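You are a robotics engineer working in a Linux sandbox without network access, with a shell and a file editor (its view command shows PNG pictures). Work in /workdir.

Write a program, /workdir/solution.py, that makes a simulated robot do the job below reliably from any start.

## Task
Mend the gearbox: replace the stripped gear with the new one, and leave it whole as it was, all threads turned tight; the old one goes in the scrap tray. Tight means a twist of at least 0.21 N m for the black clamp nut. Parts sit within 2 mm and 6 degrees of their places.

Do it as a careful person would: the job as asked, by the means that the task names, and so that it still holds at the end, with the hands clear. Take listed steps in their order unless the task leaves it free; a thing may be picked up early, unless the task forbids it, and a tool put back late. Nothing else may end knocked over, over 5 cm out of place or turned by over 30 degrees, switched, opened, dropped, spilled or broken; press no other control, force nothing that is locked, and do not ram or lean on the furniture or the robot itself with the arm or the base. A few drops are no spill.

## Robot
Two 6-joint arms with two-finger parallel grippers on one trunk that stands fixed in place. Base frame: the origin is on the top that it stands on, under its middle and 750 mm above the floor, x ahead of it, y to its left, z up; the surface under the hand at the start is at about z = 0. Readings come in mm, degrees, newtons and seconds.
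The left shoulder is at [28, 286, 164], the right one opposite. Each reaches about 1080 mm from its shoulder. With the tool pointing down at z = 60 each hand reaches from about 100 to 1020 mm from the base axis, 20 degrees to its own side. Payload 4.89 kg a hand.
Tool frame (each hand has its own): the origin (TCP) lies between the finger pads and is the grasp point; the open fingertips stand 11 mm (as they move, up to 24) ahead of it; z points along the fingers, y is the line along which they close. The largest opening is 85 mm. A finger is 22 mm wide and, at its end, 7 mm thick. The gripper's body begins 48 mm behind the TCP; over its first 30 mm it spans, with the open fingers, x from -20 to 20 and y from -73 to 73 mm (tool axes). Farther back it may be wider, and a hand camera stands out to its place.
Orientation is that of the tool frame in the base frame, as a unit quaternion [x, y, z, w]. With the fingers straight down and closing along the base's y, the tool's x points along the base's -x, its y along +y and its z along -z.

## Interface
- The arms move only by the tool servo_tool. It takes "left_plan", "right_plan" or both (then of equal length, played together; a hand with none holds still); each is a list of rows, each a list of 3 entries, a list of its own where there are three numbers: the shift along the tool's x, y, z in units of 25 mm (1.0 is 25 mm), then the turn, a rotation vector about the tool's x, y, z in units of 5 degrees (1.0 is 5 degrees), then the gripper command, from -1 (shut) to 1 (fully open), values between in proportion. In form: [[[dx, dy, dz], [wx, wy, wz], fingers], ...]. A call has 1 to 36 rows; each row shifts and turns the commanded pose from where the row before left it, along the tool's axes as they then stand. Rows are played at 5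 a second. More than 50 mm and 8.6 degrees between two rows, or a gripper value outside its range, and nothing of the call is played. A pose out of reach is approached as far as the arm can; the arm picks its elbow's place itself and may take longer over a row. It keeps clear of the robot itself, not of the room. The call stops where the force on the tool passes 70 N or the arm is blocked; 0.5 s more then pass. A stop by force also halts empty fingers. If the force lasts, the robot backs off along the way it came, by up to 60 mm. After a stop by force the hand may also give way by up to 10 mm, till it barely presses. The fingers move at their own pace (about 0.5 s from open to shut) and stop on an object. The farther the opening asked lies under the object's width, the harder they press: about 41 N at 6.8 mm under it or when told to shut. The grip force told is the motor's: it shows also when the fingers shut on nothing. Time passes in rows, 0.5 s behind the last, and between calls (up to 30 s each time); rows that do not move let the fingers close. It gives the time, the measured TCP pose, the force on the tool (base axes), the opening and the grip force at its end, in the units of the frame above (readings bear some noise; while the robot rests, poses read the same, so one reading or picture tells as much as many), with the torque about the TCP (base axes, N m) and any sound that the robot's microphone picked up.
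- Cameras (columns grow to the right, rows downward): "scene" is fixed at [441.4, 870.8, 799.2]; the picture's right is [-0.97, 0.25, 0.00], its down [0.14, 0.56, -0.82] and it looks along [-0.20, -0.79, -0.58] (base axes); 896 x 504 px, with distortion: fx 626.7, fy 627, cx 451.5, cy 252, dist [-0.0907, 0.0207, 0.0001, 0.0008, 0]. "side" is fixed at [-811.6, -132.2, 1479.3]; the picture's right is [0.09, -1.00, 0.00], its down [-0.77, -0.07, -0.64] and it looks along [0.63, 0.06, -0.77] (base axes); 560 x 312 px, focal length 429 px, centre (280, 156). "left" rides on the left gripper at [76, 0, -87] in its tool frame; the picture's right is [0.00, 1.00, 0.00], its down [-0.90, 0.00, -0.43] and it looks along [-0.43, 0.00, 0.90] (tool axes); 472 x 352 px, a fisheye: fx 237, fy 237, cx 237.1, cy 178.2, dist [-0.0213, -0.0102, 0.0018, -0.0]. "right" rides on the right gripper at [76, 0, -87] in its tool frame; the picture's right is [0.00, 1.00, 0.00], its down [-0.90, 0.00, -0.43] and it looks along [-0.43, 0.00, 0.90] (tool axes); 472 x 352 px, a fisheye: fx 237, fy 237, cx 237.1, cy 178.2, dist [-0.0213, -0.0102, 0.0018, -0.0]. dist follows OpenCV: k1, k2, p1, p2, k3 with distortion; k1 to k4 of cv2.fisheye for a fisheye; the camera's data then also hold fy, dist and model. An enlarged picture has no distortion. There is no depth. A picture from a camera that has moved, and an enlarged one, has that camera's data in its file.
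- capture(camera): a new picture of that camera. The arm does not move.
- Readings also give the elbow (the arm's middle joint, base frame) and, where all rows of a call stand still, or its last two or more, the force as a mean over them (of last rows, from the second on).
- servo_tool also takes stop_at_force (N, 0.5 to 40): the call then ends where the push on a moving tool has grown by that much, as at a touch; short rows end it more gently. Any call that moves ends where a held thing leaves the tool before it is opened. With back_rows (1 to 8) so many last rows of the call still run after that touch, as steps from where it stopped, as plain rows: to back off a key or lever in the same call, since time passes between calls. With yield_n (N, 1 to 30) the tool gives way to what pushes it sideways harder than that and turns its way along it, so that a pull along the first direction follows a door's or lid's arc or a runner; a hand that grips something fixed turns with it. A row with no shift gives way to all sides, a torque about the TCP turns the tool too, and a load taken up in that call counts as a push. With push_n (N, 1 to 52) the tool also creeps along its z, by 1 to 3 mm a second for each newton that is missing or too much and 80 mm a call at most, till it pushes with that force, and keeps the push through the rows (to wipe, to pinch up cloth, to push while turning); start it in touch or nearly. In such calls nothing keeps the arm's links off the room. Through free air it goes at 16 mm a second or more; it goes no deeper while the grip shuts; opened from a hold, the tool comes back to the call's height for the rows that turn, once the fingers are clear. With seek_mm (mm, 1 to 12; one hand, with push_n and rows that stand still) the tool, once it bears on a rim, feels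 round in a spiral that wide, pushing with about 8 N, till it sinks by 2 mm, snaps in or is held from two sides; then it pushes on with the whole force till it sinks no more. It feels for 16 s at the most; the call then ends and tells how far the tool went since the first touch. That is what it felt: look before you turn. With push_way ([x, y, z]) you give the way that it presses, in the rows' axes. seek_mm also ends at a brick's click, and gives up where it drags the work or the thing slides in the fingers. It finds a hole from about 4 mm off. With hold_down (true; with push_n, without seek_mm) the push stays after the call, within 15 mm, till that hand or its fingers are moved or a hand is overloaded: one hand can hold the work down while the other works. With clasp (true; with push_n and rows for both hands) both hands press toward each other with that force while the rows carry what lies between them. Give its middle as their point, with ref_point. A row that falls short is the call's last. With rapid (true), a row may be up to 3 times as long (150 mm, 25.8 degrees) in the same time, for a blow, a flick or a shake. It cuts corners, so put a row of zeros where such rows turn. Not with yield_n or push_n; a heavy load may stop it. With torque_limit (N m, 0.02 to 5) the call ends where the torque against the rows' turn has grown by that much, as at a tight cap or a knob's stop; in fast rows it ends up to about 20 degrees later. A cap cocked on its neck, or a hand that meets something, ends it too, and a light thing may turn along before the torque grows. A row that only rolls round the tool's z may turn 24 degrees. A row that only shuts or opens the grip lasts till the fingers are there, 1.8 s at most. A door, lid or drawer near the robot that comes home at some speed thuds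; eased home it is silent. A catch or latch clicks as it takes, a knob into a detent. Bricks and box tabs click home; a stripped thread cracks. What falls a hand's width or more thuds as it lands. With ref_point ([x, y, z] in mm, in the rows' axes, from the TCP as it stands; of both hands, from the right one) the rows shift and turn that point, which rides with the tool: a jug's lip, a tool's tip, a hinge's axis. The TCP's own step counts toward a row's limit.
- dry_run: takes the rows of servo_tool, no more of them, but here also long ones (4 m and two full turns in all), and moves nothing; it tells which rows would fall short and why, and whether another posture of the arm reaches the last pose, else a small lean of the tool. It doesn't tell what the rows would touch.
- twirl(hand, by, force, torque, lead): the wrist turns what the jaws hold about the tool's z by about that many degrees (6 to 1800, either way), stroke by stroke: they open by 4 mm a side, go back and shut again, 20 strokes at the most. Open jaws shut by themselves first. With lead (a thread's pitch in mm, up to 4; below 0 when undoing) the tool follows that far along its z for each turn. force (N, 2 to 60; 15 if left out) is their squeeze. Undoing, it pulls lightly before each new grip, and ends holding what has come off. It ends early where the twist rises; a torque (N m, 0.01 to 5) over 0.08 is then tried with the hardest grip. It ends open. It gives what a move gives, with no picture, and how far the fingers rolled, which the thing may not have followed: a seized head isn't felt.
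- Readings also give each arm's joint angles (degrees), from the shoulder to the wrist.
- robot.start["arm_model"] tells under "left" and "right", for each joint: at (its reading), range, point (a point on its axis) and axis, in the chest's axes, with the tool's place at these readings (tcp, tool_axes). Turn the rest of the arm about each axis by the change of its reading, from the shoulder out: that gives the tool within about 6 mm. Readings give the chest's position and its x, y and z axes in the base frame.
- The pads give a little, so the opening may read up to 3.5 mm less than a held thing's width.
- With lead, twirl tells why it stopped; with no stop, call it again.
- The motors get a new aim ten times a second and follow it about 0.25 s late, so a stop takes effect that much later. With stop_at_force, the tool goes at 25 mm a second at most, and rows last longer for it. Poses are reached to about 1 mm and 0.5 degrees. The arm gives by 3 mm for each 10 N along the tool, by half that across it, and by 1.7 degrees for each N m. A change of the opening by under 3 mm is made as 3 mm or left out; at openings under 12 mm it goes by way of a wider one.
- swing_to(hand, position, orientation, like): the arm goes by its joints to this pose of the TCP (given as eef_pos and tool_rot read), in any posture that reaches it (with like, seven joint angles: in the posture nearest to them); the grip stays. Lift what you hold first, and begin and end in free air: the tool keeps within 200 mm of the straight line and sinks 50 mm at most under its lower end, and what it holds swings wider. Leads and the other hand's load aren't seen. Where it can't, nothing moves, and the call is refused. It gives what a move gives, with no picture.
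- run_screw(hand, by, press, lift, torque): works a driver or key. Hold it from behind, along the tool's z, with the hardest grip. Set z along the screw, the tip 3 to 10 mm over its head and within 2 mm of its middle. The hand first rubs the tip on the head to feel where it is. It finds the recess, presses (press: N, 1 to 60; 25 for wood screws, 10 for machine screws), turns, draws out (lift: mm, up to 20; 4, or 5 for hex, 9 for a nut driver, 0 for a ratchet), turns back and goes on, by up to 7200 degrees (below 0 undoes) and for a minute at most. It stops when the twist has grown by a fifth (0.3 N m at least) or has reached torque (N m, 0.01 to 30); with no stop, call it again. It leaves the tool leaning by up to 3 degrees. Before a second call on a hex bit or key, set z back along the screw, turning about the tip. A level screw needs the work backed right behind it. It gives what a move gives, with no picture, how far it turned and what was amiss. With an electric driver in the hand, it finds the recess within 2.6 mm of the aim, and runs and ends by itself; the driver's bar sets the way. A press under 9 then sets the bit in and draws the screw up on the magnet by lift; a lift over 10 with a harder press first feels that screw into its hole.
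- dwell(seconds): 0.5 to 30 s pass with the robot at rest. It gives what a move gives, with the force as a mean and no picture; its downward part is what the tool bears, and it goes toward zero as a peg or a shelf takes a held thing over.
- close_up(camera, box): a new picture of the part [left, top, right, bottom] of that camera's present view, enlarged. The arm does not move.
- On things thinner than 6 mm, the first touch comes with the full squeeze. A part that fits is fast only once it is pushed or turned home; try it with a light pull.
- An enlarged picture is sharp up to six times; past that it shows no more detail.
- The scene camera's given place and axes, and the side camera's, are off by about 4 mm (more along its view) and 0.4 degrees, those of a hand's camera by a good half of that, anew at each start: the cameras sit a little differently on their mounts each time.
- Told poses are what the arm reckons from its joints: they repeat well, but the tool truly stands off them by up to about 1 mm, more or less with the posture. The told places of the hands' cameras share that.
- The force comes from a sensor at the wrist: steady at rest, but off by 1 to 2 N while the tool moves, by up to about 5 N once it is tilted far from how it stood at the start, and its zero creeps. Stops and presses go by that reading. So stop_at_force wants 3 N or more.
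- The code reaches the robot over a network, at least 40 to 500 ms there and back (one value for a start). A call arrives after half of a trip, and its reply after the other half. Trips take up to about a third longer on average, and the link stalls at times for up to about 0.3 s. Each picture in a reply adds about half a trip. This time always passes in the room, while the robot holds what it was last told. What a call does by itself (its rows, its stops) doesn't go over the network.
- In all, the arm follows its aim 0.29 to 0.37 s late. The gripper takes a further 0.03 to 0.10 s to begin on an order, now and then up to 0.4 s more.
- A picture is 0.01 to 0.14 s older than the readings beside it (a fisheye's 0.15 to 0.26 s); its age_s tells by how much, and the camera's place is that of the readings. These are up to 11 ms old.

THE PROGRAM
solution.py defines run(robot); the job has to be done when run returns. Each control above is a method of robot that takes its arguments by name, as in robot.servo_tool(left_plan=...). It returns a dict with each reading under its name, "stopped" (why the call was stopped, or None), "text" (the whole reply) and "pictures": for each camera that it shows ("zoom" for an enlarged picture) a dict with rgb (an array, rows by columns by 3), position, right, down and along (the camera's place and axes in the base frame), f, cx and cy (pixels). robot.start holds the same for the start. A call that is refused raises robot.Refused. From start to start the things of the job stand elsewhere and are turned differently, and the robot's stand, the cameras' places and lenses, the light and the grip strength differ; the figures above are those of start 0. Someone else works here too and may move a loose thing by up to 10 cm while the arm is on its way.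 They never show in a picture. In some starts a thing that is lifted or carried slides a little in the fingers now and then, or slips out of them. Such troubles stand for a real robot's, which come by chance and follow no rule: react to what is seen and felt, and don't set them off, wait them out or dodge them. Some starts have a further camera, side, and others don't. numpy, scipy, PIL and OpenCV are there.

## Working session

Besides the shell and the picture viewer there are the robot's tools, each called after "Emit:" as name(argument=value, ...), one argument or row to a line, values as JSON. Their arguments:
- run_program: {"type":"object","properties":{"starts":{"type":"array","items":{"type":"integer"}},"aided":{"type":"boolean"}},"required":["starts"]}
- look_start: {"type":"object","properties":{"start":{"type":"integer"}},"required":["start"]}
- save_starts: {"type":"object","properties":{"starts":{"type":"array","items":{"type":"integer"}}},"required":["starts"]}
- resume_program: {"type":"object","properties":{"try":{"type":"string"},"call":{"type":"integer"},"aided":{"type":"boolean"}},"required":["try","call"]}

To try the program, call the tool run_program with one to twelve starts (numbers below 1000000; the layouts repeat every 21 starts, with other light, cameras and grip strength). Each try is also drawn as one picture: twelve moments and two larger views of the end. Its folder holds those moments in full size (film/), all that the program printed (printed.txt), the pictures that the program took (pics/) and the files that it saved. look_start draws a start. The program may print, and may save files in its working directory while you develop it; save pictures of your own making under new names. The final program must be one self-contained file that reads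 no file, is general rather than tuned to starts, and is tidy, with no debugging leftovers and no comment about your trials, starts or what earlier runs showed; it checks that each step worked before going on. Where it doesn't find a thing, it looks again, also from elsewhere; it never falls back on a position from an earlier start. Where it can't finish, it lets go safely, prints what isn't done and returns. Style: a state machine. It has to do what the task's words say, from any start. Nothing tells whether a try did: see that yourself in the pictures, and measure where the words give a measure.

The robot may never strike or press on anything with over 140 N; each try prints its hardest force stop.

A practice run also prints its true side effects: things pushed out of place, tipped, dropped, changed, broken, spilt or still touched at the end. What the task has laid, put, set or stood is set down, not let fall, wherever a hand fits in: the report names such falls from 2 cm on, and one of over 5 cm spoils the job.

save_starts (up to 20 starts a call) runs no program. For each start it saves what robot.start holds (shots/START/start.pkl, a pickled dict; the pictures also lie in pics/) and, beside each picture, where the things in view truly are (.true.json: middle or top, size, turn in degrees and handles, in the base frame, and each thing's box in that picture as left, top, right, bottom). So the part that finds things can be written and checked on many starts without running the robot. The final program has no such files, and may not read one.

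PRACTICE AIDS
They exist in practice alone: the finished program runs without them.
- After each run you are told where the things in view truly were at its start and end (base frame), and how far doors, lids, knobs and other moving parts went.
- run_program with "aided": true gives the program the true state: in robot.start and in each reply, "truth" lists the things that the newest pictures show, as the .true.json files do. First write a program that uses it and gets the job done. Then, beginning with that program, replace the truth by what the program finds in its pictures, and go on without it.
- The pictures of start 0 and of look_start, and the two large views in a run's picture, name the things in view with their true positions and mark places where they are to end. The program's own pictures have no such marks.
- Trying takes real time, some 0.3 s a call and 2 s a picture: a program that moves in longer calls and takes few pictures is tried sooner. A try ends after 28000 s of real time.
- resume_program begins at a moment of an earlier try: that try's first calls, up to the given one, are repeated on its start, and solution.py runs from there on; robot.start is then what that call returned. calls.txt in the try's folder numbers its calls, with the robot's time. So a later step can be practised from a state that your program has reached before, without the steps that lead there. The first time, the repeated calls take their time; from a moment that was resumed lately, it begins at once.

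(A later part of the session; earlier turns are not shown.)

```bash
cd /workdir && cat src/d_*.py src/e_*.py
```

```text
# ---------------------------------------------------------------------------------------------- things

@dataclass(eq=False)
class Thing:
    """Something on the table. Its box is centred `middle` along x; discs (radius, z) hide what lies behind."""
    name: str
    size: tuple
    outline: np.ndarray = None
    discs: tuple = ()
    period: float = 360.0
    middle: float = 0.0
    pose: np.ndarray = None

    def distance(self, points):
        """How far points lie outside the box; below zero inside."""
        local = carried(inverse(self.pose @ shift(self.middle, 0, self.size[2] / 2)), points)
        beyond = np.abs(local) - np.array(self.size) / 2
        return length(np.maximum(beyond, 0)) + np.minimum(beyond.max(-1), 0)

    def level_distance(self, points):
        return self.distance(np.asarray(points) * [1, 1, 0] + (self.pose[2, 3] + self.size[2] / 2) * UP)

    def balls(self):
        """Balls that fill the footprint, in the thing's own frame."""
        long, wide = (np.linspace(10 - span / 2, span / 2 - 10, int(span / 20) + 1) for span in self.size[:2])
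        return np.array([[self.middle + x, y, 10, 10] for x in long for y in wide])


@dataclass(eq=False)
class Part(Thing):
    """A part of the gearbox. The fingers take it where it is `width` across, their tips `bite` over its foot."""
    seat: tuple = (0, 0, 0)
    width: float = 0.0
    bite: float = 0.0
    grasp_yaws: tuple = tuple(range(0, 360, 30))
    seat_yaws: tuple = (0, 90, 180, 270)
    place: str = "case"

    def grasp(self, yaw, lean=0.0):
        """The tool's pose in the part's frame."""
        tips = (self.bite + 11 * np.sin(np.radians(abs(lean)))) * UP
        return pointing_down(tips, yaw, lean) @ shift(z=-fingertip(self.width))


def middle_gear(name, place):
    outline = np.vstack([placed(turn(z=180 / 28), teeth(28, 8)), teeth(12, 20.2), circle(4.1, 20.2)])
    return Part(name, (60, 60, 20.2), outline, ((29, 0), (29, 8), (13, 20.2)), period=90, seat=(-16, 0, 54.3),
                width=26.6, bite=10.8, grasp_yaws=tuple(range(15, 360, 30)), place=place)


class Bench:
    """The things of the job and where they are."""
    TRAY_FLOOR = 4.0

    def __init__(self):
        shafts = np.vstack([circle(3.0, 67.2, -56), circle(2.0, 86.7, -16), circle(3.05, 90.1, 32), circle(9, 65, 32)])
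        self.case = Thing("gearbox", (170, 104, 90), np.vstack([shafts, rectangle(147.4, 83.8, 76, spacing=8)]))
        self.scrap = Thing("scrap tray", (150, 130, 51))
        self.spares = Thing("spares tray", (150, 130, 41))
        self.pinion = Part("pinion", (27, 27, 10), teeth(12, 10), ((13, 10),), period=30, seat=(-56, 0, 54.2))
        self.old = middle_gear("stripped gear", "case")
        self.new = middle_gear("new gear", "table")
        outline = np.vstack([placed(turn(z=5), teeth(36, 8)), circle(11.9, 32.4), circle(4.1, 33)])
        self.output = Part("output gear", (76, 76, 33), outline, ((37, 0), (37, 8), (12, 20), (12, 33)), period=10,
                           seat=(32, 0, 65), width=24, bite=13)
        outline = np.vstack([rectangle(156, 92, 4, -32), circle(18.9, 15.6), circle(12.1, 16), circle(3.45, 4, -48)])
        self.cover = Part("cover", (156, 92, 16), outline, ((19, 4), (19, 15.6)), middle=-32, seat=(32, 0, 76),
                          width=38, bite=6, seat_yaws=(0,))
        outline = np.vstack([circle(14.7, 25), lower(circle(14.7, 14)), circle(3.2, 26)])
        self.nut = Part("clamp nut", (30, 30, 26), outline, ((8, 0), (15, 14), (15, 25)), period=0,
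                        seat=(-16, 0, 80), width=30, bite=15, seat_yaws=tuple(range(0, 360, 30)))
        self.parts = [self.pinion, self.old, self.new, self.output, self.cover, self.nut]
        self.case.pose = np.eye(4)
        for part in self.inside():
            part.pose = shift(*part.seat)

    def inside(self):
        return [part for part in self.parts if part.place == "case"]

    def standing(self):
        """The things whose places are known and that no hand holds."""
        things = [self.case, self.scrap, self.spares] + [p for p in self.parts if p.place not in ("hand", "lost")]
        return [thing for thing in things if thing.pose is not None]

    def move_case(self, pose):
        for part in self.inside():
            part.pose = pose @ inverse(self.case.pose) @ part.pose
        self.case.pose = pose

    def case_outline(self):
        to_case = inverse(self.case.pose)
        return np.vstack([self.case.outline] + [placed(to_case @ part.pose, part.outline) for part in self.inside()])

    def case_sketch(self):
        """The gearbox as it looks from too far to make out teeth."""
        rounds = [circle(radius, part.seat[2] + z, part.seat[0]) for part in self.inside()
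                  for radius, z in part.discs if z > 5]
        return np.vstack([rectangle(155, 91, 77, spacing=4), *rounds])

    def screens(self):
        return [(part.pose @ shift(z=z), radius) for part in self.inside() for radius, z in part.discs]

    def seats(self, part):
        """The poses in which a part sits in the case, a gear in mesh with the one that drives it."""
        phase = 0.0
        if part in (self.new, self.output):
            driver, count = (self.pinion, 28) if part is self.new else (self.new, 36)
            phase = -wrap(yaw_of(driver.pose) - yaw_of(self.case.pose), 30) * 12 / count
        return [self.case.pose @ upright(part.seat, phase + yaw) for yaw in part.seat_yaws]


def table_in(view):
    """Marks the bare table in a picture from high above: its largest smooth area of one tint."""
    def slope(image):
        return np.hypot(cv2.Sobel(image, -1, 1, 0), cv2.Sobel(image, -1, 0, 1)) / 8

    def largest(mask):
        labels = ndimage.label(ndimage.binary_opening(mask, iterations=3))[0]
        return labels == 1 + np.bincount(labels.ravel(), minlength=2)[1:].argmax()

    tone = cv2.GaussianBlur(view.tone, (0, 0), 0.9)
    light = tone.mean(2)
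    tint = cv2.GaussianBlur(tone - light[..., None], (0, 0), 1.0)
    smooth = (np.hypot(slope(light), 3 * length(slope(tint))) < 0.028) & (view.rgb.max(2) > 25)
    table = largest(smooth)
    return largest(table & (length(tint - np.median(tint[table], 0)) < 0.13) & (light > np.median(light[table]) - 0.75))


class Room:
    """Where the table is bare and where the air above it is free. What has not been seen free counts as taken."""
    CELL, TALLEST, WALLS = 10.0, 280.0, (-190.0, 650.0)

    def __init__(self):
        self.floor = grid([250, 0, 0], (500, 1000), self.CELL)
        self.cells = self.floor[:, :, None] + np.arange(0, self.TALLEST + 100, self.CELL)[:, None] * UP
        self.seen_free = self.cells[..., 2] > self.TALLEST
        self.steepest = np.full(self.floor.shape[:2], np.inf)
        self.open_above = np.zeros(self.floor.shape[:2], bool)
        self.explained = np.zeros(self.floor.shape[:2], bool)
        self.update([])

    def add(self, view):
        table = np.pad(table_in(view)[1:-1, 1:-1], 1).astype(np.float32)
        free = view.sample(table, self.cells.reshape(len(self.cells), -1, 3)).reshape(self.seen_free.shape) > 0.5
        self.seen_free |= free
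        slant = np.where(view.sees(self.floor), length((self.floor - view.eye)[..., :2]) / view.eye[2], np.inf)
        self.open_above = np.where(slant < self.steepest, free[..., 0], self.open_above)
        self.steepest = np.minimum(slant, self.steepest)

    def update(self, known):
        """Works out the distances to all that is neither free nor one of the known things."""
        for thing in known:
            self.explained |= thing.level_distance(self.floor) < 30
        taken = ~self.seen_free & ~(self.open_above | self.explained)[..., None]
        edt = ndimage.distance_transform_edt
        self.distances = self.CELL * np.where(taken, 0.5 - edt(taken), edt(~taken) - 0.5)
        self.bare = self.CELL * (edt(self.seen_free[..., 0] & ~taken.any(2)) - 0.5)
        self.back = self.floor[self.bare > 40, 0].min(initial=self.WALLS[0] + 90) - 90

    def _look_up(self, table, points):
        index = np.moveaxis((points - self.floor[0, 0]) / self.CELL, -1, 0)[:table.ndim]
        return ndimage.map_coordinates(table, index, order=1, mode="nearest")

    def gaps(self, balls):
        x = balls[..., 0]
        return np.min([self._look_up(self.distances, balls[..., :3]), x - self.back, self.WALLS[1] - x], 0) \
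            - balls[..., 3]

    def bare_radius(self, points):
        return self._look_up(self.bare, points)


# ---------------------------------------------------------------------------------------------- the arm's shape
# Bodies are sets of balls: arrays whose last axis holds x, y, z and the radius.

UPPER_ARM, FOREARM, ROLL_LIMIT = 425.0, 392.0, 170.0


def pointing_down(point, yaw=0.0, lean=0.0):
    """A tool pose whose camera looks along yaw; a lean tips the fingers toward the camera's side."""
    return upright(point, yaw) @ turn(y=180 + lean)


def shoulder_of(side):
    return np.array([60.0, 420.0 * side, 164.0])


def rod(start, end, radius, count):
    centres = np.linspace(start, end, count, axis=-2)
    return np.concatenate([centres, np.full_like(centres[..., :1], radius)], -1)


def riding(tools, balls):
    """Balls that are fixed in the tool frame, at each of several tool poses."""
    centres = np.einsum("nij,kj->nki", tools[:, :3, :3], balls[:, :3]) + tools[:, None, :3, 3]
    return np.dstack([centres, np.broadcast_to(balls[:, 3], centres.shape[:2])])


def gap(a, b):
    squares = ((a[..., :, None, :3] - b[..., None, :, :3]) ** 2).sum(-1)
    return (np.sqrt(squares) - a[..., :, None, 3] - b[..., None, :, 3]).min((-2, -1))


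MAST = np.vstack([rod([0, 0, 0], [0, 0, 30], 45, 2), rod([-70, 0, 90], [25, 0, 90], 30, 5),
                  rod([0, 0, 100], [-148, 0, 700], 22, 30)])
GRIPPER = np.vstack([rod([0, 0, -140], [0, 0, -90], 43, 3), rod([55, 0, -99], [80, 0, -99], 19, 2),
                     rod([0, -50, -62], [0, 50, -62], 21, 5)])


class Posture:
    """Where an arm's links are at each of several tool poses."""

    def __init__(self, side, tools):
        shoulder, axis = shoulder_of(side), tools[:, :3, 2]
        wrist = tools[:, :3, 3] - 242 * axis
        away = wrist - shoulder
        radius = length(away[:, :2])
        self.swing = np.degrees(np.arctan2(away[:, 1], away[:, 0]) + side * np.arcsin(134 / np.maximum(radius, 134)))
        out = heading(self.swing)
        inward = side * np.cross(out, UP)
        link = unit((axis * out).sum(1)[:, None] * UP - axis[:, 2:] * out)
        bend = wrist - 100 * link
        ahead, above = ((bend - shoulder) * out).sum(1), (bend - shoulder)[:, 2]
        span = np.hypot(ahead, above)
        cosine = (UPPER_ARM ** 2 + span ** 2 - FOREARM ** 2) / (2 * UPPER_ARM * span)
        slope = (np.arctan2(ahead, above) - np.arccos(np.clip(cosine, -1, 1)))[:, None]
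        elbow = shoulder + UPPER_ARM * (np.sin(slope) * out + np.cos(slope) * UP)
        self.roll = np.degrees(np.arctan2((link * tools[:, :3, 1]).sum(1), -(link * tools[:, :3, 0]).sum(1)))
        self.slack = np.min([UPPER_ARM + FOREARM - 8 - span, radius - 165, 5 * (ROLL_LIMIT - np.abs(self.roll))], 0)
        base = np.broadcast_to(shoulder, out.shape)
        self.root = np.hstack([rod(base - 100 * UP, base + 20 * UP, 60, 3),
                               rod(base + 38 * inward, base + 158 * inward, 60, 4),
                               rod(base + 138 * inward, elbow + 138 * inward, 50, 11)])
        self.middle = np.hstack([rod(elbow + 27 * inward, elbow + 147 * inward, 55, 3),
                                 rod(elbow + 7 * inward, bend - 127 * inward, 40, 10),
                                 rod(bend - 147 * inward, bend - 7 * inward, 42, 4)])
        self.end = np.hstack([rod(bend - 10 * link, bend + 110 * link, 42, 4),
                              rod(wrist - 20 * axis, wrist + 100 * axis, 42, 4), riding(tools, GRIPPER)])
        self.whole = np.hstack([self.root, self.middle, self.end])
```

```bash
cd /workdir && cat src/f_*.py src/g_*.py
```

```text
# ---------------------------------------------------------------------------------------------- hands

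WIDE_OPEN, SHUT = 85.0, 0.0


class Trouble(Exception):
    """A step did not go as planned."""


class Slipped(Trouble):
    """The held part has left the fingers."""


def between(start, goal, pace=45.0, roll=0.0):
    """Poses a row apart from start to goal. Of the ways round the tool's axis it takes the one nearest to roll."""
    across = np.cross(start[:3, 2], goal[:3, 2])
    tilt = unit(across) * np.degrees(np.arctan2(length(across), start[:3, 2] @ goal[:3, 2]))
    twist = roll + wrap(yaw_of(inverse(turn(*tilt) @ start) @ goal) - roll)
    way = goal[:3, 3] - start[:3, 3]
    count = int(max(length(way) / pace, np.hypot(length(tilt), twist) / 8.3)) + 1
    facing_only = shift(*-start[:3, 3]) @ start
    return [shift(*start[:3, 3] + share * way) @ turn(*share * tilt) @ facing_only @ turn(z=share * twist)
            for share in np.arange(1, count + 1) / count]


def raised(pose, by):
    return shift(z=by) @ pose


def finger_balls(opening):
    return np.vstack([rod([0, side * (opening / 2 + 12), -40], [0, side * opening / 2, fingertip(opening) - 11], 11, 4)
                      for side in (1, -1)])


class Hand:
    """One arm with its gripper and camera. `aim` is the commanded pose of the tool and `tool` the measured one."""

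    def __init__(self, robot, name):
        self.robot, self.name, self.side = robot, name, 1 if name == "left" else -1
        self.read(robot.start)
        self.aim, self.spread = self.tool, min(self.opening, WIDE_OPEN)
        self.load = self.hold = None
        self.mount_error, self.calibrated = np.eye(4), False
        self.lens = self.view_of(robot.start["pictures"][name])

    def read(self, reply):
        self.tool = shift(*reply[f"{self.name}_eef_pos"])
        self.tool[:3, :3] = Rotation.from_quat(reply[f"{self.name}_tool_rot"]).as_matrix()
        self.opening = reply[f"{self.name}_opening"]
        self.force = np.array(reply[f"{self.name}_wrist_force"])
        self.twist = reply[f"{self.name}_wrist_torque"][2]

    def posture(self, tool=None):
        return Posture(self.side, (self.aim if tool is None else tool)[None])

    def rows(self, track):
        steps = [inverse(before) @ after for before, after in zip([self.aim, *track], track)]
        fingers = self.spread / WIDE_OPEN * 2 - 1
        return {f"{self.name}_plan": [[np.round(step[:3, 3] / 25, 6).tolist(), np.round(turn_of(step) / 5, 6).tolist(),
                                       fingers] for step in steps]}

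    def can_follow(self, track):
        sparse = track[::-(len(track) // 36 + 1)][::-1]
        return "fall short" not in self.robot.dry_run(**self.rows(sparse))["text"]

    def follow(self, track, **options):
        """Plays a track of poses, one to a row. Tells whether the call was stopped on the way."""
        for first in range(0, len(track), 36):
            start, rows = self.aim, track[first:first + 36]
            reply = self.robot.servo_tool(**self.rows(rows), **options)
            self.read(reply)
            stopped = reply["stopped"]
            self.aim = self.tool if stopped or "push_n" in options else rows[-1]
            if stopped and "row's line" in stopped:
                line = [pose for a, b in zip([start, *rows], rows) for pose in between(a, b, 0.2)]
                self.aim = min(line, key=lambda pose: length(pose[:3, 3] - self.tool[:3, 3]))
            if self.load and self.spread == SHUT and self.opening < 0.5 * self.load.width:
                raise Slipped(f"the {self.load.name} slipped out of the fingers")
            if stopped:
                return True
        return False

    def go(self, track):
        if self.follow(track + track[-1:]):
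            raise Trouble(f"the {self.name} arm was stopped on its way")

    def move(self, goal, pace=45.0):
        self.go(between(self.aim, goal, pace))

    def feel(self, goal, force, pace=2.0):
        """Moves until something resists; tells whether it did."""
        return self.follow(between(self.aim, goal, pace) + [goal], stop_at_force=force)

    def press(self, track, force, **options):
        self.follow(track, push_n=force, push_way=np.round(-self.aim[2, :3], 4).tolist(), **options)

    def roll(self, angle, advance=0.0, **options):
        count = int(abs(angle) / 23.5) + 1
        shares = np.arange(1, count + 1) / count
        return self.follow([self.aim @ upright(share * advance * UP, share * angle) for share in shares], **options)

    def set_fingers(self, spread):
        self.spread = spread
        self.follow([self.aim])

    def settle(self, goal, within=(0.25, 0.25, 1.0)):
        """Brings the tool in free air closer to a nearby goal than the arm's least step, by small detours."""
        for _ in range(5):
            off, turned = self.tool[:3, 3] - self.aim[:3, 3], turn_of(inverse(self.aim) @ self.tool)
            self.aim = shift(*off - off.clip(-0.3, 0.3)) @ self.aim @ turn(*turned - turned.clip(-0.2, 0.2))
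            miss = self.tool[:3, 3] - goal[:3, 3]
            wide = np.abs(miss) > within
            if not wide.any() and length(turn_of(inverse(goal) @ self.tool)) < 0.5:
                return
            self.go([shift(*-2 * np.sign(miss) * wide) @ goal, goal])

    def tips(self):
        """The fingers and their load, as balls in the tool frame."""
        if not self.load:
            return finger_balls(self.spread)
        return np.vstack([finger_balls(self.opening), riding(self.hold[None], self.load.balls())[0]])

    def body(self, tools=None):
        """The whole arm as balls, at its aim or at each of several tool poses."""
        tools = self.aim[None] if tools is None else tools
        return np.hstack([Posture(self.side, tools).whole, riding(tools, self.tips())])

    def view_of(self, picture):
        return View(picture, self.mount_error, self.tool, self.opening)

    def look(self):
        return self.view_of(self.robot.capture(camera=self.name)["pictures"][self.name])

    def look_at(self, point, half):
        """An enlarged picture of what lies within `half` of a point."""
        local = carried(inverse(self.lens.told) @ self.lens.tool @ inverse(self.tool), point)
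        size = np.array(self.lens.rgb.shape[1::-1])
        reach = int(np.clip(self.lens.data["f"] * np.arctan(half / length(local)), 30, size[1] / 2))
        centre = np.clip(self.lens.pixels(local), reach, size - reach).astype(int)
        box = np.concatenate([centre - reach, centre + reach]).tolist()
        return self.view_of(self.robot.close_up(camera=self.name, box=box)["pictures"]["zoom"])


# ---------------------------------------------------------------------------------------------- planning

HOVER_HEIGHT = 152.0


def hovering(tool):
    return raised(tool, max(HOVER_HEIGHT - tool[2, 3], 0.0))


def stood_off(tool, by=60.0):
    """A hovering pose drawn back so that the camera looks past a held part."""
    return shift(*-by * unit(tool[:3, 0] * [1, 1, 0])) @ hovering(tool)


class Planner:
    """Chooses poses and ways that keep the arms clear of each other, of the mast and of what is on the table.

    A pose has two margins: `firm` to the robot and the known things, which has to be positive, and `loose` to the
    space that was not seen free, which is only preferred.
    """

    def __init__(self, hands, room):
        self.hands, self.room, self.things = hands, room, list

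    def other(self, hand):
        return next(other for other in self.hands if other is not hand)

    def rests(self, hand):
        """Poses high up in which an idle arm can wait."""
        poses = []
        for swing, reach in itertools.product(hand.side * np.array([15.0, 0.0, 35.0, -20.0]), (400, 320)):
            point = shoulder_of(hand.side) + reach * heading(swing) + 134 * heading(swing - 90 * hand.side)
            poses.append(pointing_down([*point[:2], 650], swing))
        return np.array(poses)[self.margins(hand, np.array(poses), hand.tips())[0] > 0]

    def margins(self, hand, tools, tips, travelling=True):
        """For each pose the firm margin (but for the other arm), each ball's loose margin, and the balls."""
        posture, tips = Posture(hand.side, tools), riding(tools, tips)
        balls = np.hstack([posture.whole, tips])
        checked = balls if travelling else posture.whole
        firm = [posture.slack, gap(np.hstack([posture.end, tips]), posture.root) - 44, gap(balls, MAST) - 12]
        firm += [3 * ((thing.distance(checked[:, 3:, :3]) - checked[:, 3:, 3]).min(1) - 4) for thing in self.things()]
        return np.min(firm, 0), self.room.gaps(checked[:, posture.root.shape[1]:]), balls

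    def costs(self, hand, options, tips, travelling=False):
        """Rates options, each a row of poses that the hand has to take. What can't be done costs without end."""
        options = np.asarray(options)
        shape = options.shape[:2]
        firm, loose, balls = self.margins(hand, options.reshape(-1, 4, 4), tips, travelling)
        firm, loose = firm.reshape(shape).min(1), loose.min(1).reshape(shape)
        balls, other = balls.reshape(*shape, -1, 4)[firm > 0], self.other(hand)
        if len(balls):
            apart_by = [gap(balls, arm).min(1) - 36 for arm in other.body(self.rests(other))]
            firm[firm > 0] = np.minimum(firm[firm > 0], np.max(apart_by, 0))
        cost = np.maximum(30 - firm, 0) + 0.5 * np.maximum(20 - loose, 0).sum(1)
        return np.where(firm > 0, cost, np.inf)

    def effort(self, hand, start, goals):
        """Roughly the seconds that it takes to get to each of the goals."""
        goals = np.asarray(goals)
        rolls = Posture(hand.side, goals).roll - hand.posture(start).roll
        return np.maximum(np.abs(rolls) / 40, length(goals[:, :3, 3] - start[:3, 3]) / 220)

    def make_way(self, hand, poses):
        """Sends the other arm to rest where it is in the way of these poses."""
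        other = self.other(hand)
        balls = self.margins(hand, np.array([hand.aim, *poses]), hand.tips())[2]
        if other.aim[2, 3] > 400 and gap(balls, other.body()).min() > 70:
            return
        rests = self.rests(other)
        room = np.array([gap(balls, arm).min() for arm in other.body(rests)])
        rest = rests[np.argmax(np.minimum(room, 70) - np.arange(len(rests)))]
        if not np.allclose(rest, other.aim, atol=1):
            self.travel(other, rest)

    def ways(self, hand, goal):
        """Tracks from the hand's aim to a goal, the lowest and shortest first."""
        shoulder = shoulder_of(hand.side)

        def in_reach(pose, height, nearest):
            away = (pose[:3, 3] - 242 * pose[:3, 2] - shoulder) * [1, 1, 0]
            farthest = 90 + np.sqrt(790 ** 2 - (height + 80) ** 2)
            pull = np.clip(length(away), nearest, farthest) - length(away)
            return shift(*pull * unit(away) + (height - pose[2, 3]) * UP) @ pose

        def through(*corners):
            track = [hand.aim]
            for corner in corners:
                if not np.allclose(corner, track[-1], atol=0.01):
                    roll = (hand.posture(corner).roll - hand.posture(track[-1]).roll)[0]
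                    track += between(track[-1], corner, roll=roll) + [corner]
            return track[1:-1] or [goal]

        yield through(goal)
        ends = (hand.aim, goal)
        heights = sorted({round(pose[2, 3]) for pose in ends} | {200, 260, 330, 420})
        for height in [height for height in heights if min(pose[2, 3] for pose in ends) - 1 < height < 500]:
            start, end = (pose if height < pose[2, 3] + 5 else in_reach(pose, height, 0) for pose in ends)
            yield through(start, end, goal)
            across = between(start, end, 5, (hand.posture(end).roll - hand.posture(start).roll)[0])
            halfway = across[len(across) // 2]
            for nearest, ahead in ((300, 0), (380, 0), (0, 70)):
                yield through(start, in_reach(shift(x=ahead) @ halfway, height, nearest), end, goal)
        direct, chance = through(goal), np.random.default_rng(0)
        for _ in range(60):
            picks = np.sort(chance.integers(len(direct), size=2))
            yield through(*(shift(*chance.normal([0, 0, 60], 70)) @ direct[pick] for pick in picks), goal)

    def travel(self, hand, goal):
        """Takes a hand to a pose in free air."""
        other, fallback = self.other(hand).body(), []
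        for track in self.ways(hand, goal):
            fine = [pose for a, b in zip([hand.aim, *track], track) for pose in between(a, b, 16)]
            firm, loose, balls = self.margins(hand, np.array([hand.aim, *fine]), hand.tips())
            firm = np.minimum(firm, gap(balls, other) - 36)
            if firm.min() < min(0, firm[0] - 1, firm[-1] - 1):
                continue
            shortfall = (np.minimum(12, loose[[0, -1]].min(0) - 3) - loose).max()
            if shortfall > 0:
                fallback.append((shortfall, track))
            elif hand.can_follow(track):
                return hand.go(track)
        for shortfall, track in sorted(fallback, key=lambda entry: entry[0])[:3]:
            if shortfall < 25 and hand.can_follow(track):
                return hand.go(track)
        raise Trouble(f"the {hand.name} arm has no free way")

    def roll_range(self, hand, tool):
        """The widest span of wrist angles through which the hand can roll at a pose."""
        rolls = np.linspace(3 - ROLL_LIMIT, ROLL_LIMIT - 3, 45)
        tools = np.array([tool @ turn(z=roll) for roll in rolls - hand.posture(tool).roll])
        firm, loose, balls = self.margins(hand, tools, finger_balls(40), travelling=False)
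        free = np.minimum(firm, gap(balls, self.other(hand).body()) - 36) > 0
        for needed in (8, -10, -np.inf):
            spans = ndimage.label(free & (loose.min(1) > needed))[0]
            span = rolls[spans == 1 + np.bincount(spans, minlength=2)[1:].argmax()]
            if len(span) > 14 or (len(span) > 4 and needed == -np.inf):
                return span[0], span[-1]
        raise Trouble(f"the {hand.name} hand has no room to turn")
```

```bash
cd /workdir && cat src/h_*.py
```

```text
# ---------------------------------------------------------------------------------------------- finding things

LEVEL = (2, 2, 0, 0, 0, 2)


def sweep(span, outline, step):
    """Turns that cover a span finely enough for a search with this step."""
    count = int(np.radians(span) * length(outline[:, :2]).max() / (1.6 * step)) + 1
    count = 7 * (count // 7 + 1) if count > 3 else count
    return (np.arange(count) - (count - 1) / 2) * span / count


def locate(view, outline, guess, half, span, leeway=LEVEL):
    """Finds an outline within `half` of a guess and within a span of turns; gives how well it agrees, and its pose."""
    step = max(0.45, 1.1 / view.scale(guess[:3, 3]), half / 150)
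    pose = search([view], outline, guess, half, step, sweep(span, outline, step))[0][1]
    pose = fit([view], outline, pose, leeway)
    share, count = agreement(view, outline, pose)
    return share * min(1.0, count / (0.25 * len(outline))), pose


def best_of(results):
    return max(results, key=lambda result: result[0])


def locate_in_depth(view, outline, guess, half, span):
    """Like locate, for a camera whose place along its view is not well known."""
    step = length(view.eye - carried(guess, outline[:, :3].mean(0))) / 70
    heights = np.linspace(-12, 12, int(24 / step) + 2)
    return best_of(locate(view, outline, raised(guess, z), half, span, (2, 2, step, 0, 0, 2)) for z in heights)


def red_tray(views, centre, half):
    """The pose of the largest red area, if a gear fits into it."""
    points, red = grid([*centre[:2], 10], half, 3), False
    for view in views:
        r, g, b = np.moveaxis(view.sample(view.tone, points), -1, 0)
        red |= (r - g > 0.45) & (g - b < 0.3 * (r - g)) & view.sees(points)
    red = ndimage.binary_fill_holes(red)
    depth = 3 * ndimage.distance_transform_edt(red)
    if depth.max() < 40:
        return None
    areas = ndimage.label(red)[0]
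    (x, y), (long, wide), angle = cv2.minAreaRect(points[areas == areas.flat[depth.argmax()], :2].astype(np.float32))
    return upright([x, y, 0], angle + 90 * (wide > long))


class Eyes:
    """Keeps the bench up to date from the hand cameras' pictures."""
    SURE = 0.5

    def __init__(self, bench, room, planner):
        self.bench, self.room, self.planner = bench, room, planner
        self.overviews = []

    def overlook(self, hand):
        self.overviews.append(hand.look())
        self.room.add(self.overviews[-1])

    def guesses(self, thing):
        """The likeliest poses of the gearbox or of the spares tray in the overviews."""
        middle, half = shift(x=300), (300, 820)
        if thing is self.bench.case:
            found = search(self.overviews, self.bench.case_sketch(), middle, half, 3, np.arange(0, 360, 4), 3)
            return [pose for score, pose in found if score > 0.2]

        def lightness(pose):
            points = grid(pose[:3, 3], 30, 10)
            return max([view.sample(view.tone, points).mean() - np.median(view.tone[table_in(view)])
                        for view in self.overviews if view.sees(points).all()], default=-1)

        outline = np.vstack([rectangle(149, 129, 14), circle(29, 10)])
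        found = search(self.overviews, outline, middle, half, 3, np.arange(0, 180, 3), 8)
        return [pose for score, pose in found if score > 0.2 and lightness(pose) > 0][:3]

    def vantages(self, point, distance=300.0, slant=0.0):
        """Takes a hand to look down on a point from high above, each time from another side."""
        tools, leans = [], []
        for yaw, lean in itertools.product(range(0, 360, 30), (15, 0, -15)):
            tool = pointing_down(point, yaw, lean)
            tools.append(tool @ shift(14, 0, -distance))
            leans.append(0.6 * abs(15 - lean - slant))
        tools, taken = np.array(tools), []
        for _ in range(3):
            options = []
            for hand in self.planner.hands:
                costs = self.planner.costs(hand, tools[:, None], hand.tips(), travelling=True)
                costs += self.planner.effort(hand, hand.aim, tools) + leans + 100 * bool(hand.load)
                costs += sum(40 * np.maximum(tools[:, :3, 0] @ side, 0) for side in taken)
                options.append((-costs.min(), hand, tools[costs.argmin()]))
            merit, hand, tool = best_of(options)
            if merit == -np.inf:
                return
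            taken.append(tool[:3, 0])
            self.planner.make_way(hand, [tool])
            self.planner.travel(hand, tool)
            yield hand

    def find(self, thing, guess, tries=3):
        """Looks for a thing from high above, around a guessed pose. Tells whether it is there."""
        point = guess[:3, 3] + thing.size[2] / 2 * UP
        for hand in itertools.islice(self.vantages(point), tries):
            if thing is self.bench.scrap:
                pose = red_tray([hand.look()], point, 240)
                if pose is not None:
                    thing.pose = pose
                    return True
                continue
            view = hand.look_at(point, 160)
            if thing is self.bench.case:
                found = search([view], self.bench.case_sketch(), guess, 130, 2, np.arange(-60, 61, 3))[0][1]
                outline, span = self.bench.case_outline(), 6
            else:
                step = 2.0 if thing is self.bench.cover else 0.8
                yaws = sweep(thing.period, thing.outline, step)
                found = search([view], thing.outline, guess, 135, step, yaws)[0][1]
                outline, span = thing.outline, 6 if thing is self.bench.cover else thing.period
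            view = hand.look_at(carried(found, outline[:, :3].mean(0)), thing.size[0] / 2 + 15)
            share, pose = locate_in_depth(view, outline, found, 8, span)
            if share > 0.8 * self.SURE:
                self.note(thing, raised(pose, guess[2, 3] - pose[2, 3]))
                return True
        return False

    def note(self, thing, pose):
        if thing is self.bench.case:
            self.bench.move_case(pose)
        else:
            thing.pose = pose

    def calibrate(self, hand, thing):
        """Works out how the camera sits on its hand, from a thing seen at several angles of the wrist."""
        outline = self.bench.case_outline() if thing is self.bench.case else thing.outline
        home, views, poses = hand.aim, [], []
        low, high = self.planner.roll_range(hand, home)
        present = hand.posture().roll[0]
        middle = np.clip(present, low + 110, high - 110) if high - low > 220 else (low + high) / 2
        rolls = np.clip(middle + np.array([-110, 0, 110]) * (1 if present < middle else -1), low, high)
        for roll in rolls:
            hand.roll(roll - hand.posture().roll[0])
            hand.follow([hand.aim])
            view = hand.look_at(carried(thing.pose, outline[:, :3].mean(0)), thing.size[0] / 2 + 12)
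            span = thing.period if thing.period < 360 else 5
            share, pose = locate_in_depth(view, outline, thing.pose, 14, span)
            if share > 0.8 * self.SURE:
                views.append(view)
                poses.append(pose)
        hand.roll(present - hand.posture().roll[0])
        hand.follow([home])
        if len(views) < 3:
            return False
        terms = np.vstack([np.hstack([np.eye(3)[:, :2], -view.pose[:3, :3]]) for view in views])
        seen = np.concatenate([pose[:3, 3] - thing.pose[2, 3] * UP for pose in poses])
        solution, misfit = np.linalg.lstsq(terms, seen, rcond=None)[:2]
        if misfit.sum() > 6:
            return False
        for view in views:
            view.pose = view.pose @ shift(*solution[2:])
        self.note(thing, upright([*solution[:2], thing.pose[2, 3]], yaw_of(poses[1])))
        for view in views:
            view.screens = self.bench.screens()
        pose, error = fit(views, outline, thing.pose, LEVEL, mount_leeway=(1.5, 1.5, 1.5, 0.25, 0.25, 0.25))
        self.note(thing, pose)
        hand.mount_error, hand.calibrated = hand.mount_error @ shift(*solution[2:]) @ error, True
        return True

    def sight_case(self, hand):
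        """Measures the gearbox and the parts in it from close by. Gives the parts that sit in their places."""
        bench, case = self.bench, self.bench.case
        view = hand.look_at(carried(case.pose, [-8, 0, 76]), 88)
        held = [(hand.tool @ hand.hold @ shift(z=z), radius) for radius, z in hand.load.discs] if hand.load else []
        view.screens = held
        pose = locate(view, bench.case_outline(), case.pose, 14, 10)[1]
        before = case.pose
        bench.move_case(pose)
        view.screens = held + bench.screens()
        for part in bench.inside():
            if 0 < part.period < 360:
                share, pose = locate(view, part.outline, part.pose, 1, min(part.period, 30), (0.3, 0.3, 0, 0, 0, 2))
                if share > 0.8 * self.SURE:
                    part.pose = upright(part.pose[:3, 3], yaw_of(pose))
        outline = bench.case_outline()
        bench.move_case(fit([view], outline, case.pose, LEVEL))
        share, count = agreement(view, outline, case.pose)
        if share < 0.8 * self.SURE or count < 100:
            bench.move_case(before)
            return False
        return True

    def sight(self, hand, part):
        """Measures a part that lies under the hand. Tells whether it is about where it was thought to be."""
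        if part.place == "case" and not self.sight_case(hand):
            return False
        view = hand.look_at(carried(part.pose, [part.middle / 2, 0, part.size[2] / 2]), min(part.size[0] / 2 + 18, 85))
        if part.place == "case":
            view.screens = self.bench.screens()
        span = part.period if part.period < 360 else 8
        share, pose = locate(view, part.outline, part.pose, 3 if part.place == "case" else 15, span)
        if share > self.SURE:
            part.pose = pose
        return share > self.SURE

    def sight_load(self, hand):
        """Measures how a part sits in the fingers. Tells whether it could be made out."""
        part, expected = hand.load, hand.tool @ hand.hold
        view = hand.look_at(carried(expected, part.size[2] / 2 * UP), min(part.size[0] / 2 + 14, 80))
        share, pose = locate(view, part.outline, expected, 4, min(part.period, 10), (1, 1, 0.5, 0.5, 0.5, 2))
        if share > self.SURE:
            hand.hold = inverse(hand.tool) @ pose
        return share > self.SURE
```

```bash
cd /workdir && cat src/i_*.py; cat debug.py
```

```text
# ---------------------------------------------------------------------------------------------- the job

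TIGHT, TIGHT_ENOUGH = 0.35, 0.27


class Mender:
    """The state machine. Each state is a method that checks its own result and returns the next state."""

    def __init__(self, robot):
        self.hands = [Hand(robot, "left"), Hand(robot, "right")]
        self.bench, self.room = Bench(), Room()
        self.planner = Planner(self.hands, self.room)
        self.eyes = Eyes(self.bench, self.room, self.planner)
        self.hand = self.part = self.goal = self.grasp = self.target = self.taker = None
        self.tight = False
        self.setbacks = 0

    def run(self):
        state = self.survey
        while state:
            try:
                state = state()
            except Trouble as trouble:
                print(f"{state.__name__}: {trouble}")
                self.setbacks += 1
                state = self.recover if self.setbacks < 6 else None

    # ---- getting to know the table

    def survey(self):
        bench, planner, eyes = self.bench, self.planner, self.eyes
        for hand in self.hands:
            hand.move(raised(hand.aim, max(420 - hand.aim[2, 3], 0)))
        for hand in sorted(self.hands, key=lambda hand: hand.side * hand.aim[1, 3]):
            for x, y, yaw in ((470, 200, 90), (300, 130, 0), (300, 350, 0)):
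                tool = pointing_down([x, y * hand.side, 440], yaw * hand.side, 25)
                planner.make_way(hand, [tool])
                planner.travel(hand, tool)
                eyes.overlook(hand)
        bench.scrap.pose = red_tray(eyes.overviews, [300, 0], (380, 900))
        case_guesses, spares_guesses = eyes.guesses(bench.case), eyes.guesses(bench.spares)
        if bench.scrap.pose is None or not case_guesses or not spares_guesses:
            raise Trouble("things not found")
        bench.move_case(case_guesses[0])
        bench.spares.pose = spares_guesses[0]
        planner.things = bench.standing
        self.room.update(bench.standing())
        if not eyes.find(bench.new, raised(bench.spares.pose, bench.TRAY_FLOOR)):
            raise Trouble("new gear not found")
        if not eyes.find(bench.case, bench.case.pose):
            raise Trouble("gearbox not found")
        return self.choose

    # ---- deciding

    def choose(self):
        """Picks the next part to move and where it goes."""
        bench = self.bench
        if bench.old.place == "case":
            self.part = bench.inside()[-1]
        elif bench.old.place != "scrap":
            self.part = bench.old
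        else:
            self.part = next((part for part in bench.parts[2:] if part.place != "case"), bench.nut)
            if self.tight:
                return self.finish
        self.goal = "scrap" if self.part is bench.old else "table" if bench.old.place == "case" else "case"
        return self.approach

    def targets(self):
        """The poses in which the part may end."""
        if self.goal == "case":
            return self.bench.seats(self.part)
        spots = [(0, 0)] + [(x, y) for x in (-22, 22) for y in (-14, 14)]
        return [self.bench.scrap.pose @ upright([x, y, self.bench.TRAY_FLOOR], yaw)
                for x, y in spots for yaw in range(0, 360, 60)]

    def stations(self, tool):
        """The poses that a hand passes to put a part down."""
        return [tool, hovering(tool)] + [stood_off(tool)] * (self.goal == "case")

    def plan(self, hands):
        """Chooses the hand and its grasp. Where no hand reaches both ends, the part goes by way of the table."""
        part, planner = self.part, self.planner
        fingers = finger_balls(part.width + 14)
        for relay, leans in ((False, (0,)), (False, (-15, 15)), (True, (0, -15, 15))):
            options = []
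            grasps = np.array([part.grasp(yaw, lean * (part is not self.bench.nut))
                               for lean in leans for yaw in part.grasp_yaws])
            tools = part.pose @ grasps
            for hand in hands:
                costs = planner.costs(hand, [[tool, hovering(tool)] for tool in tools], fingers)
                costs += planner.effort(hand, hand.aim, tools) + 12 * (not hand.calibrated) + 4 * (hand is not self.hand)
                if part is self.bench.cover:
                    costs += 10 * np.abs(grasps[:, 0, 0])
                for index in np.argsort(costs)[:12]:
                    if self.goal != "table" and not relay and costs[index] < min([np.inf] + [o[0] for o in options]):
                        ends = [self.stations(target @ grasps[index]) for target in self.targets()]
                        costs[index] += (planner.costs(hand, ends, fingers)
                                         + planner.effort(hand, tools[index], np.array(ends)[:, 0])).min()
                    options.append((costs[index], hand, grasps[index]))
            cost, hand, grasp = min(options, key=lambda option: option[0])
            if cost < np.inf:
                self.hand, self.grasp = hand, grasp
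                self.taker = planner.other(hand) if relay else None
                return
        raise Trouble(f"no hand reaches the {part.name}")

    # ---- taking a part

    def approach(self):
        """Hovers over the part and measures it."""
        part = self.part
        self.plan(self.hands)
        hand, tool = self.hand, part.pose @ self.grasp
        hand.spread = WIDE_OPEN
        self.planner.make_way(hand, [tool, hovering(tool)])
        self.planner.travel(hand, hovering(tool))
        mark = self.bench.case if part.place == "case" else part
        if not ((hand.calibrated or self.eyes.calibrate(hand, mark)) and self.eyes.sight(hand, part)):
            if not self.eyes.find(mark, mark.pose):
                raise Trouble(f"the {mark.name} is not to be seen")
            raise Trouble(f"the {mark.name} was not where it had been")
        return self.take

    def take(self):
        """Comes down around the part and shuts the fingers on it."""
        hand, part = self.hand, self.part
        self.plan([hand])
        tool = part.pose @ self.grasp
        if apart(hovering(tool), hand.aim) > 6 or length(turn_of(inverse(tool) @ hand.aim)) > 8:
            self.planner.travel(hand, hovering(tool))
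        top = max(part.pose[2, 3] + part.size[2], 88 * (part.place == "case"))
        clear = top + 8 - part.pose[2, 3] - part.bite
        hand.spread = part.width + 12
        hand.move(raised(tool, clear), 30)
        if part.place != "case":
            if not self.eyes.sight(hand, part) or apart(part.pose @ self.grasp, tool) > 3:
                raise Trouble(f"the {part.name} has moved")
            tool = part.pose @ self.grasp
        hand.settle(raised(tool, clear), (0.6, 0.6, 1.0))
        if hand.feel(tool, 6, 5):
            raise Trouble(f"the fingers met something above the {part.name}")
        hand.set_fingers(SHUT)
        if abs(hand.opening - part.width) > 3:
            hand.set_fingers(hand.opening + 12)
            raise Trouble(f"the fingers did not close on the {part.name}")
        hand.load, hand.hold = part, inverse(hand.tool) @ part.pose
        hand.hold[1, 3] = 0
        return self.unscrew if part is self.bench.nut and part.place == "case" else self.lift

    def thread_holds(self):
        """Pulls lightly at the nut."""
        start = self.hand.aim
        held = self.hand.feel(raised(start, 3), 3, 1)
        return held

    def regrip(self, tool, roll):
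        """Lets go of the nut and takes it again with the wrist at another angle."""
        hand = self.hand
        point = [*hand.tool[:2, 3], tool[2, 3]]
        hand.set_fingers(self.bench.nut.width + 8)
        hand.roll(roll - hand.posture().roll[0])
        hand.settle(pointing_down(point, yaw_of(hand.aim) + 180), (0.7, 0.7, 1.2))
        idle = hand.twist
        hand.set_fingers(SHUT)
        return idle

    def unscrew(self):
        hand, tool = self.hand, self.hand.aim
        low, high = self.planner.roll_range(hand, tool)
        turned = 0.0
        while turned < 12 * 360:
            stroke = hand.posture().roll[0] - low
            hand.roll(-stroke, -stroke / 360)
            turned += stroke
            if not self.thread_holds():
                return self.lift
            self.regrip(raised(tool, min(turned / 360, 6)), high)
        raise Trouble("the nut does not come off")

    def lift(self):
        hand, part = self.hand, self.part
        top = hovering(hand.aim)
        if part.place == "case":
            for wiggle in (2, -4, 4, None):
                if not hand.feel(raised(hand.aim, top[2, 3] - hand.aim[2, 3]), 5, 5):
                    break
                if wiggle is None:
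                    raise Trouble(f"the {part.name} is stuck")
                hand.roll(wiggle)
        else:
            hand.move(top, 25)
        part.place = "hand"
        return self.aim if self.goal == "case" and not self.taker else self.set_down

    # ---- putting a part down

    def pick_target(self, targets, costs=0.0):
        """Of poses for the held part, the one that the hand gets to best."""
        hand = self.hand
        ends = np.array([self.stations(target @ inverse(hand.hold)) for target in targets])
        costs = costs + self.planner.costs(hand, ends, finger_balls(self.part.width + 14))
        costs += self.planner.effort(hand, hand.aim, ends[:, 0])
        if costs.min() == np.inf:
            raise Trouble(f"the {hand.name} hand reaches no place for the {self.part.name}")
        self.planner.make_way(hand, ends[costs.argmin()])
        return targets[costs.argmin()]

    def parking_place(self):
        """A pose for the held part on bare table, well clear of all else."""
        hand, part = self.hand, self.part
        here = hand.aim @ hand.hold
        spots = self.room.floor[::2, ::2].reshape(-1, 3)
        spots = spots[(self.room.bare_radius(spots) > 40) & (length(spots - here[:3, 3]) < 520) & (spots[:, 0] > 70)]
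        yaws = yaw_of(here) + np.arange(0, 360, 30 if part is self.bench.cover else 90)
        poses = np.array([upright(spot, yaw) for spot in spots for yaw in yaws])
        footprint = riding(poses, np.vstack([part.balls(), [0, 0, 10, 38]]))
        room = np.min([self.room.bare_radius(footprint[..., :3])]
                      + [thing.level_distance(footprint[..., :3]) for thing in self.bench.standing()], 0)
        room = (room - footprint[..., 3]).min(1)
        costs = length(poses[:, :2, 3] - here[:2, 3]) / 15 + 0.7 * np.maximum(45 - room, 0) + 1e6 * (room < 10)
        if self.taker:
            distance = length((poses[:, :3, 3] - shoulder_of(self.taker.side))[:, :2])
            costs += 1e6 * ((distance < 270) | (distance > 850))
        best = [index for index in np.argsort(costs)[:500] if costs[index] < 1e6]
        if not best:
            raise Trouble(f"there is no free place for the {part.name}")
        return self.pick_target(poses[best], costs[best])

    def set_down(self):
        hand, part, bench = self.hand, self.part, self.bench
        to_scrap = self.goal == "scrap" and not self.taker
        if to_scrap:
            targets = self.targets()
            self.target = self.pick_target(targets, np.array([0.2 * apart(t, bench.scrap.pose) for t in targets]))
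        else:
            self.goal = "table"
            self.target = self.parking_place()
        self.planner.travel(hand, hovering(self.target @ inverse(hand.hold)))
        if to_scrap:
            seen = red_tray([hand.look()], self.target[:3, 3], 200)
        self.eyes.sight_load(hand)
        tool = self.target @ inverse(hand.hold)
        hand.move(raised(tool, 30 if to_scrap else 12), 25)
        if not hand.feel(raised(tool, -5), 4):
            raise Trouble(f"nothing was felt under the {part.name}")
        return self.release

    def release(self):
        """Lets go, draws back and sees that the part stands where it should."""
        hand, part = self.hand, self.part
        hand.set_fingers(part.width + 12)
        part.pose, part.place, hand.load = self.target, self.goal, None
        hand.move(hovering(hand.aim), 30)
        hand.set_fingers(WIDE_OPEN)
        if not self.eyes.sight(hand, part):
            raise Trouble(f"the {part.name} does not stand where it was put")
        return self.choose

    # ---- building up

    def aim(self):
        """Measures the gearbox and the held part, and brings the part over its seat."""
        hand, part = self.hand, self.part
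        target = self.pick_target(self.targets())
        self.planner.travel(hand, stood_off(target @ inverse(hand.hold)))
        if not self.eyes.sight_case(hand):
            raise Trouble("the gearbox is not where it had been")
        self.eyes.sight_load(hand)
        self.target = min(self.targets(), key=lambda seat: abs(wrap(yaw_of(seat) - yaw_of(target))))
        hand.move(hovering(self.target @ inverse(hand.hold)), 30)
        return self.seat

    def height(self):
        """How far the held part is above its seat."""
        return (self.hand.tool @ self.hand.hold)[2, 3] - self.target[2, 3]

    def sink(self):
        """Lowers the held part as far as it goes; where it catches on a shaft's edge, a firmer push follows."""
        hand = self.hand
        for _ in range(3):
            hand.feel(raised(hand.aim, -self.height() - 3), 5)
            caught = self.height()
            if caught < 9:
                return
            hand.feel(raised(hand.aim, -5), 9, 1)
            if self.height() > caught - 1:
                return

    def seat(self):
        """Lowers the part onto its shaft, feeling for the hole and turning teeth into mesh where need be."""
        hand, part, bench = self.hand, self.part, self.bench
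        tool = self.target @ inverse(hand.hold)
        entry = {bench.new: 87, bench.output: 90, bench.cover: 98, bench.nut: 87}[part] - part.seat[2]
        hand.move(raised(tool, entry + 5), 10)
        hand.settle(raised(tool, entry + 5))
        self.sink()
        if part is bench.nut:
            if self.thread_holds():
                return self.tighten
            hand.feel(raised(hand.aim, -8), 4)
            hand.press([hand.aim] * 3, 8, seek_mm=4)
            if self.thread_holds():
                return self.tighten
            raise Trouble("the nut did not catch its thread")
        if self.height() > 13:
            hand.press([hand.aim] * 3, 6, seek_mm=3)
            self.sink()
        for angle in (1, -2, 3, -4) if part is bench.cover else (4, -8, 12):
            if 2.5 < self.height() < 13:
                held = hand.aim @ hand.hold
                turns = np.linspace(0, angle, abs(angle) + 1)[1:]
                hand.press([held @ turn(z=by) @ inverse(hand.hold) for by in turns], 4)
        if self.height() > 4:
            raise Trouble(f"the {part.name} did not go home")
        return self.release

    def tighten(self):
        hand = self.hand
        tool = self.target @ self.part.grasp(0)
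        low, high = self.planner.roll_range(hand, hand.aim)
        turned = 0.0
        hand.follow([raised(hand.aim, -1)])
        while turned < 12 * 360:
            start = hand.posture().roll[0]
            snug = hand.roll(high - start, (high - start) / 360, torque_limit=0.12)
            turned += hand.posture().roll[0] - start
            if snug:
                break
            self.regrip(raised(tool, max(5.8 - turned / 360, 0)), low)
        slack = self.regrip(tool, min(hand.posture().roll[0], high - 60))
        for _ in range(15):
            hand.roll(4)
            if hand.twist - slack > TIGHT:
                self.tight = True
                return self.release
        raise Trouble("the nut does not get tight")

    # ---- ending

    def recover(self):
        hand = self.hand
        if hand.aim[2, 3] < HOVER_HEIGHT - 1:
            hand.feel(hovering(hand.aim), 10, 5)
        if hand.load and hand.opening < 0.5 * hand.load.width:
            hand.load = None
            hand.set_fingers(WIDE_OPEN)
            for viewer in self.eyes.vantages(hand.aim[:3, 3] * [1, 1, 0]):
                viewer.look()
            return None
        if hand.load:
            return self.aim if self.goal == "case" and not self.taker else self.set_down
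        return self.choose

    def finish(self):
        hand = self.hand
        rests = self.planner.rests(hand)
        self.planner.travel(hand, rests[0])


def run(robot):
    Mender(robot).run()


# ======================= development wrapper
import builtins, pickle, time as _time, os as _os, traceback as _tb
_T={'t':0.0,'n':0,'pic':0,'truth':{}, 'cpu':_time.process_time()}
def log(*a):
    with open('log.txt','a') as f: builtins.print('%d/%.0f'%(_T['n'],_T['t']),*a,file=f)
def print(*a):
    log('PRINT',*a); builtins.print(*a)
def _f(v,n=1): return '('+' '.join('%.*f'%(n,x) for x in v)+')'
def _ps(T): return '%s y%.1f t%.1f'%(_f(T[:3,3]),yaw_of(T),tilt_of(T))
class _Robot:
    def __init__(s,r): s._r=r; s.start=r.start; s.Refused=r.Refused
    def __getattr__(s,name):
        f=getattr(s._r,name)
        def g(**k):
            o=f(**k); _T['n']+=1; _T['t']=o.get('time') or _T['t']
            if name=='servo_tool':
                h='left' if 'left_plan' in k else 'right'
                log('   ',h[0],len(k[h+'_plan']),{a:b for a,b in k.items() if 'plan' not in a and a!='push_way'} or '',_f(o[h+'_eef_pos']),'q%.0f'%o[h+'_joint angles'][6],'F',_f(o[h+'_wrist_force']),'T%.2f'%o[h+'_wrist_torque'][2],'op',o[h+'_opening'],o[h+'_finger_force'],
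                    *[l.replace("the force on the tool changed by as much as was asked; the commanded pose now lies on the row's line, as far along as the tool got",'touch')[:260] for l in o['text'].split('\n') if not l.startswith(('time','left_','right_','chest','right joints','left joints'))])
            if name=='dry_run' and 'fall short' in o['text']: log('    DRY',o['text'][:200])
            if o.get('truth'): _T['truth']={t['name']:t for t in o['truth']}
            return o
        return g
_N={'gearbox':'gearbox case','pinion':'brass pinion','output gear':'orange output gear','cover':'clear gearbox cover','clamp nut':'black clamp nut'}
def _err(th,pose=None):
    t=_T['truth'].get(_N.get(th.name,th.name)); pose=th.pose if pose is None else pose
    if not t or pose is None: return ''
    return 'err %s y%.0f truetilt %s'%(_f(carried(pose,[th.middle,0,th.size[2]/2])-t['centre']),wrap(yaw_of(pose)-t['yaw'],th.period or 1e-3),t['tilt'])
def _wrap(cls,name,after=None,before=None):
    f=getattr(cls,name)
    def g(*a,**k):
        if before: before(*a,**k)
        r=f(*a,**k)
        if after: after(r,*a,**k)
        return r
    g.__name__=name; setattr(cls,name,g)
def _saveview(v,hand,*a):
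    _T['pic']+=1; v.id=_T['pic']
    pickle.dump(dict(data=v.data,err=hand.mount_error,tool=v.tool,opening=v.opening,truth=_T['truth'],hand=hand.name,load=hand.load and hand.load.name,hold=hand.hold,
        things={t.name:(t.pose,getattr(t,'place',None)) for t in [_T['m'].bench.case,_T['m'].bench.scrap,_T['m'].bench.spares]+_T['m'].bench.parts},state=_T.get('state'),part=_T['m'].part and _T['m'].part.name),open('v%03d.pkl'%v.id,'wb'))
_wrap(Hand,'look',_saveview); _wrap(Hand,'look_at',_saveview)
_locate=locate
def locate(view,outline,guess,*a,**k):
    r=_locate(view,outline,guess,*a,**k)
    log('      loc v%s n%d share %.2f'%(getattr(view,'id','?'),len(outline),r[0]),_ps(r[1]),'d',_f(r[1][:3,3]-guess[:3,3]),'%.1f'%wrap(yaw_of(r[1])-yaw_of(guess)))
    return r
_wrap(Eyes,'sight',lambda r,s,h,p,*a,**k:log('  sight',p.name,r,_ps(p.pose),_err(p)))
_wrap(Eyes,'sight_case',lambda r,s,h,*a,**k:log('  sight_case',r,_ps(s.bench.case.pose),_err(s.bench.case)))
_wrap(Eyes,'sight_load',lambda r,s,h:log('  sight_load',r,'hold',_f(h.hold[:3,3]),_ps(h.tool@h.hold),_err(h.load,h.tool@h.hold)))
_wrap(Eyes,'find',lambda r,s,t,*a,**k:log('  find',t.name,r,t.pose is not None and _ps(t.pose),_err(t)))
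_wrap(Eyes,'calibrate',lambda r,s,h,t:log('  calibrate',h.name,r,_f(h.mount_error[:3,3],2),_f(turn_of(h.mount_error),2),_err(t)))
_wrap(Hand,'settle',lambda r,h,g,*a:log('    settle',_f(h.tool[:3,3]-g[:3,3],2),_f(turn_of(inverse(g)@h.tool),2)))
_wrap(Mender,'sink',lambda r,m:log('  sink height %.1f'%m.height()))
def _enter(n):
    def f(s,*a):
        _T['state']=n; log('STATE',n,s.part and s.part.name,s.goal,s.hand and s.hand.name,'cpu%.0f'%(_time.process_time()-_T['cpu']))
    return f
for _n in STATES if 'STATES' in globals() else 'survey identify approach take unscrew lift set_down release aim seat tighten run_down recover finish give_up search check inspect scrap park'.split():
    if hasattr(Mender,_n): _wrap(Mender,_n,before=_enter(_n))
def run(robot):
    try:
        m=_T['m']=Mender(_Robot(robot)); m.run()
    except Exception: log(_tb.format_exc()); raise
    log('END')
```

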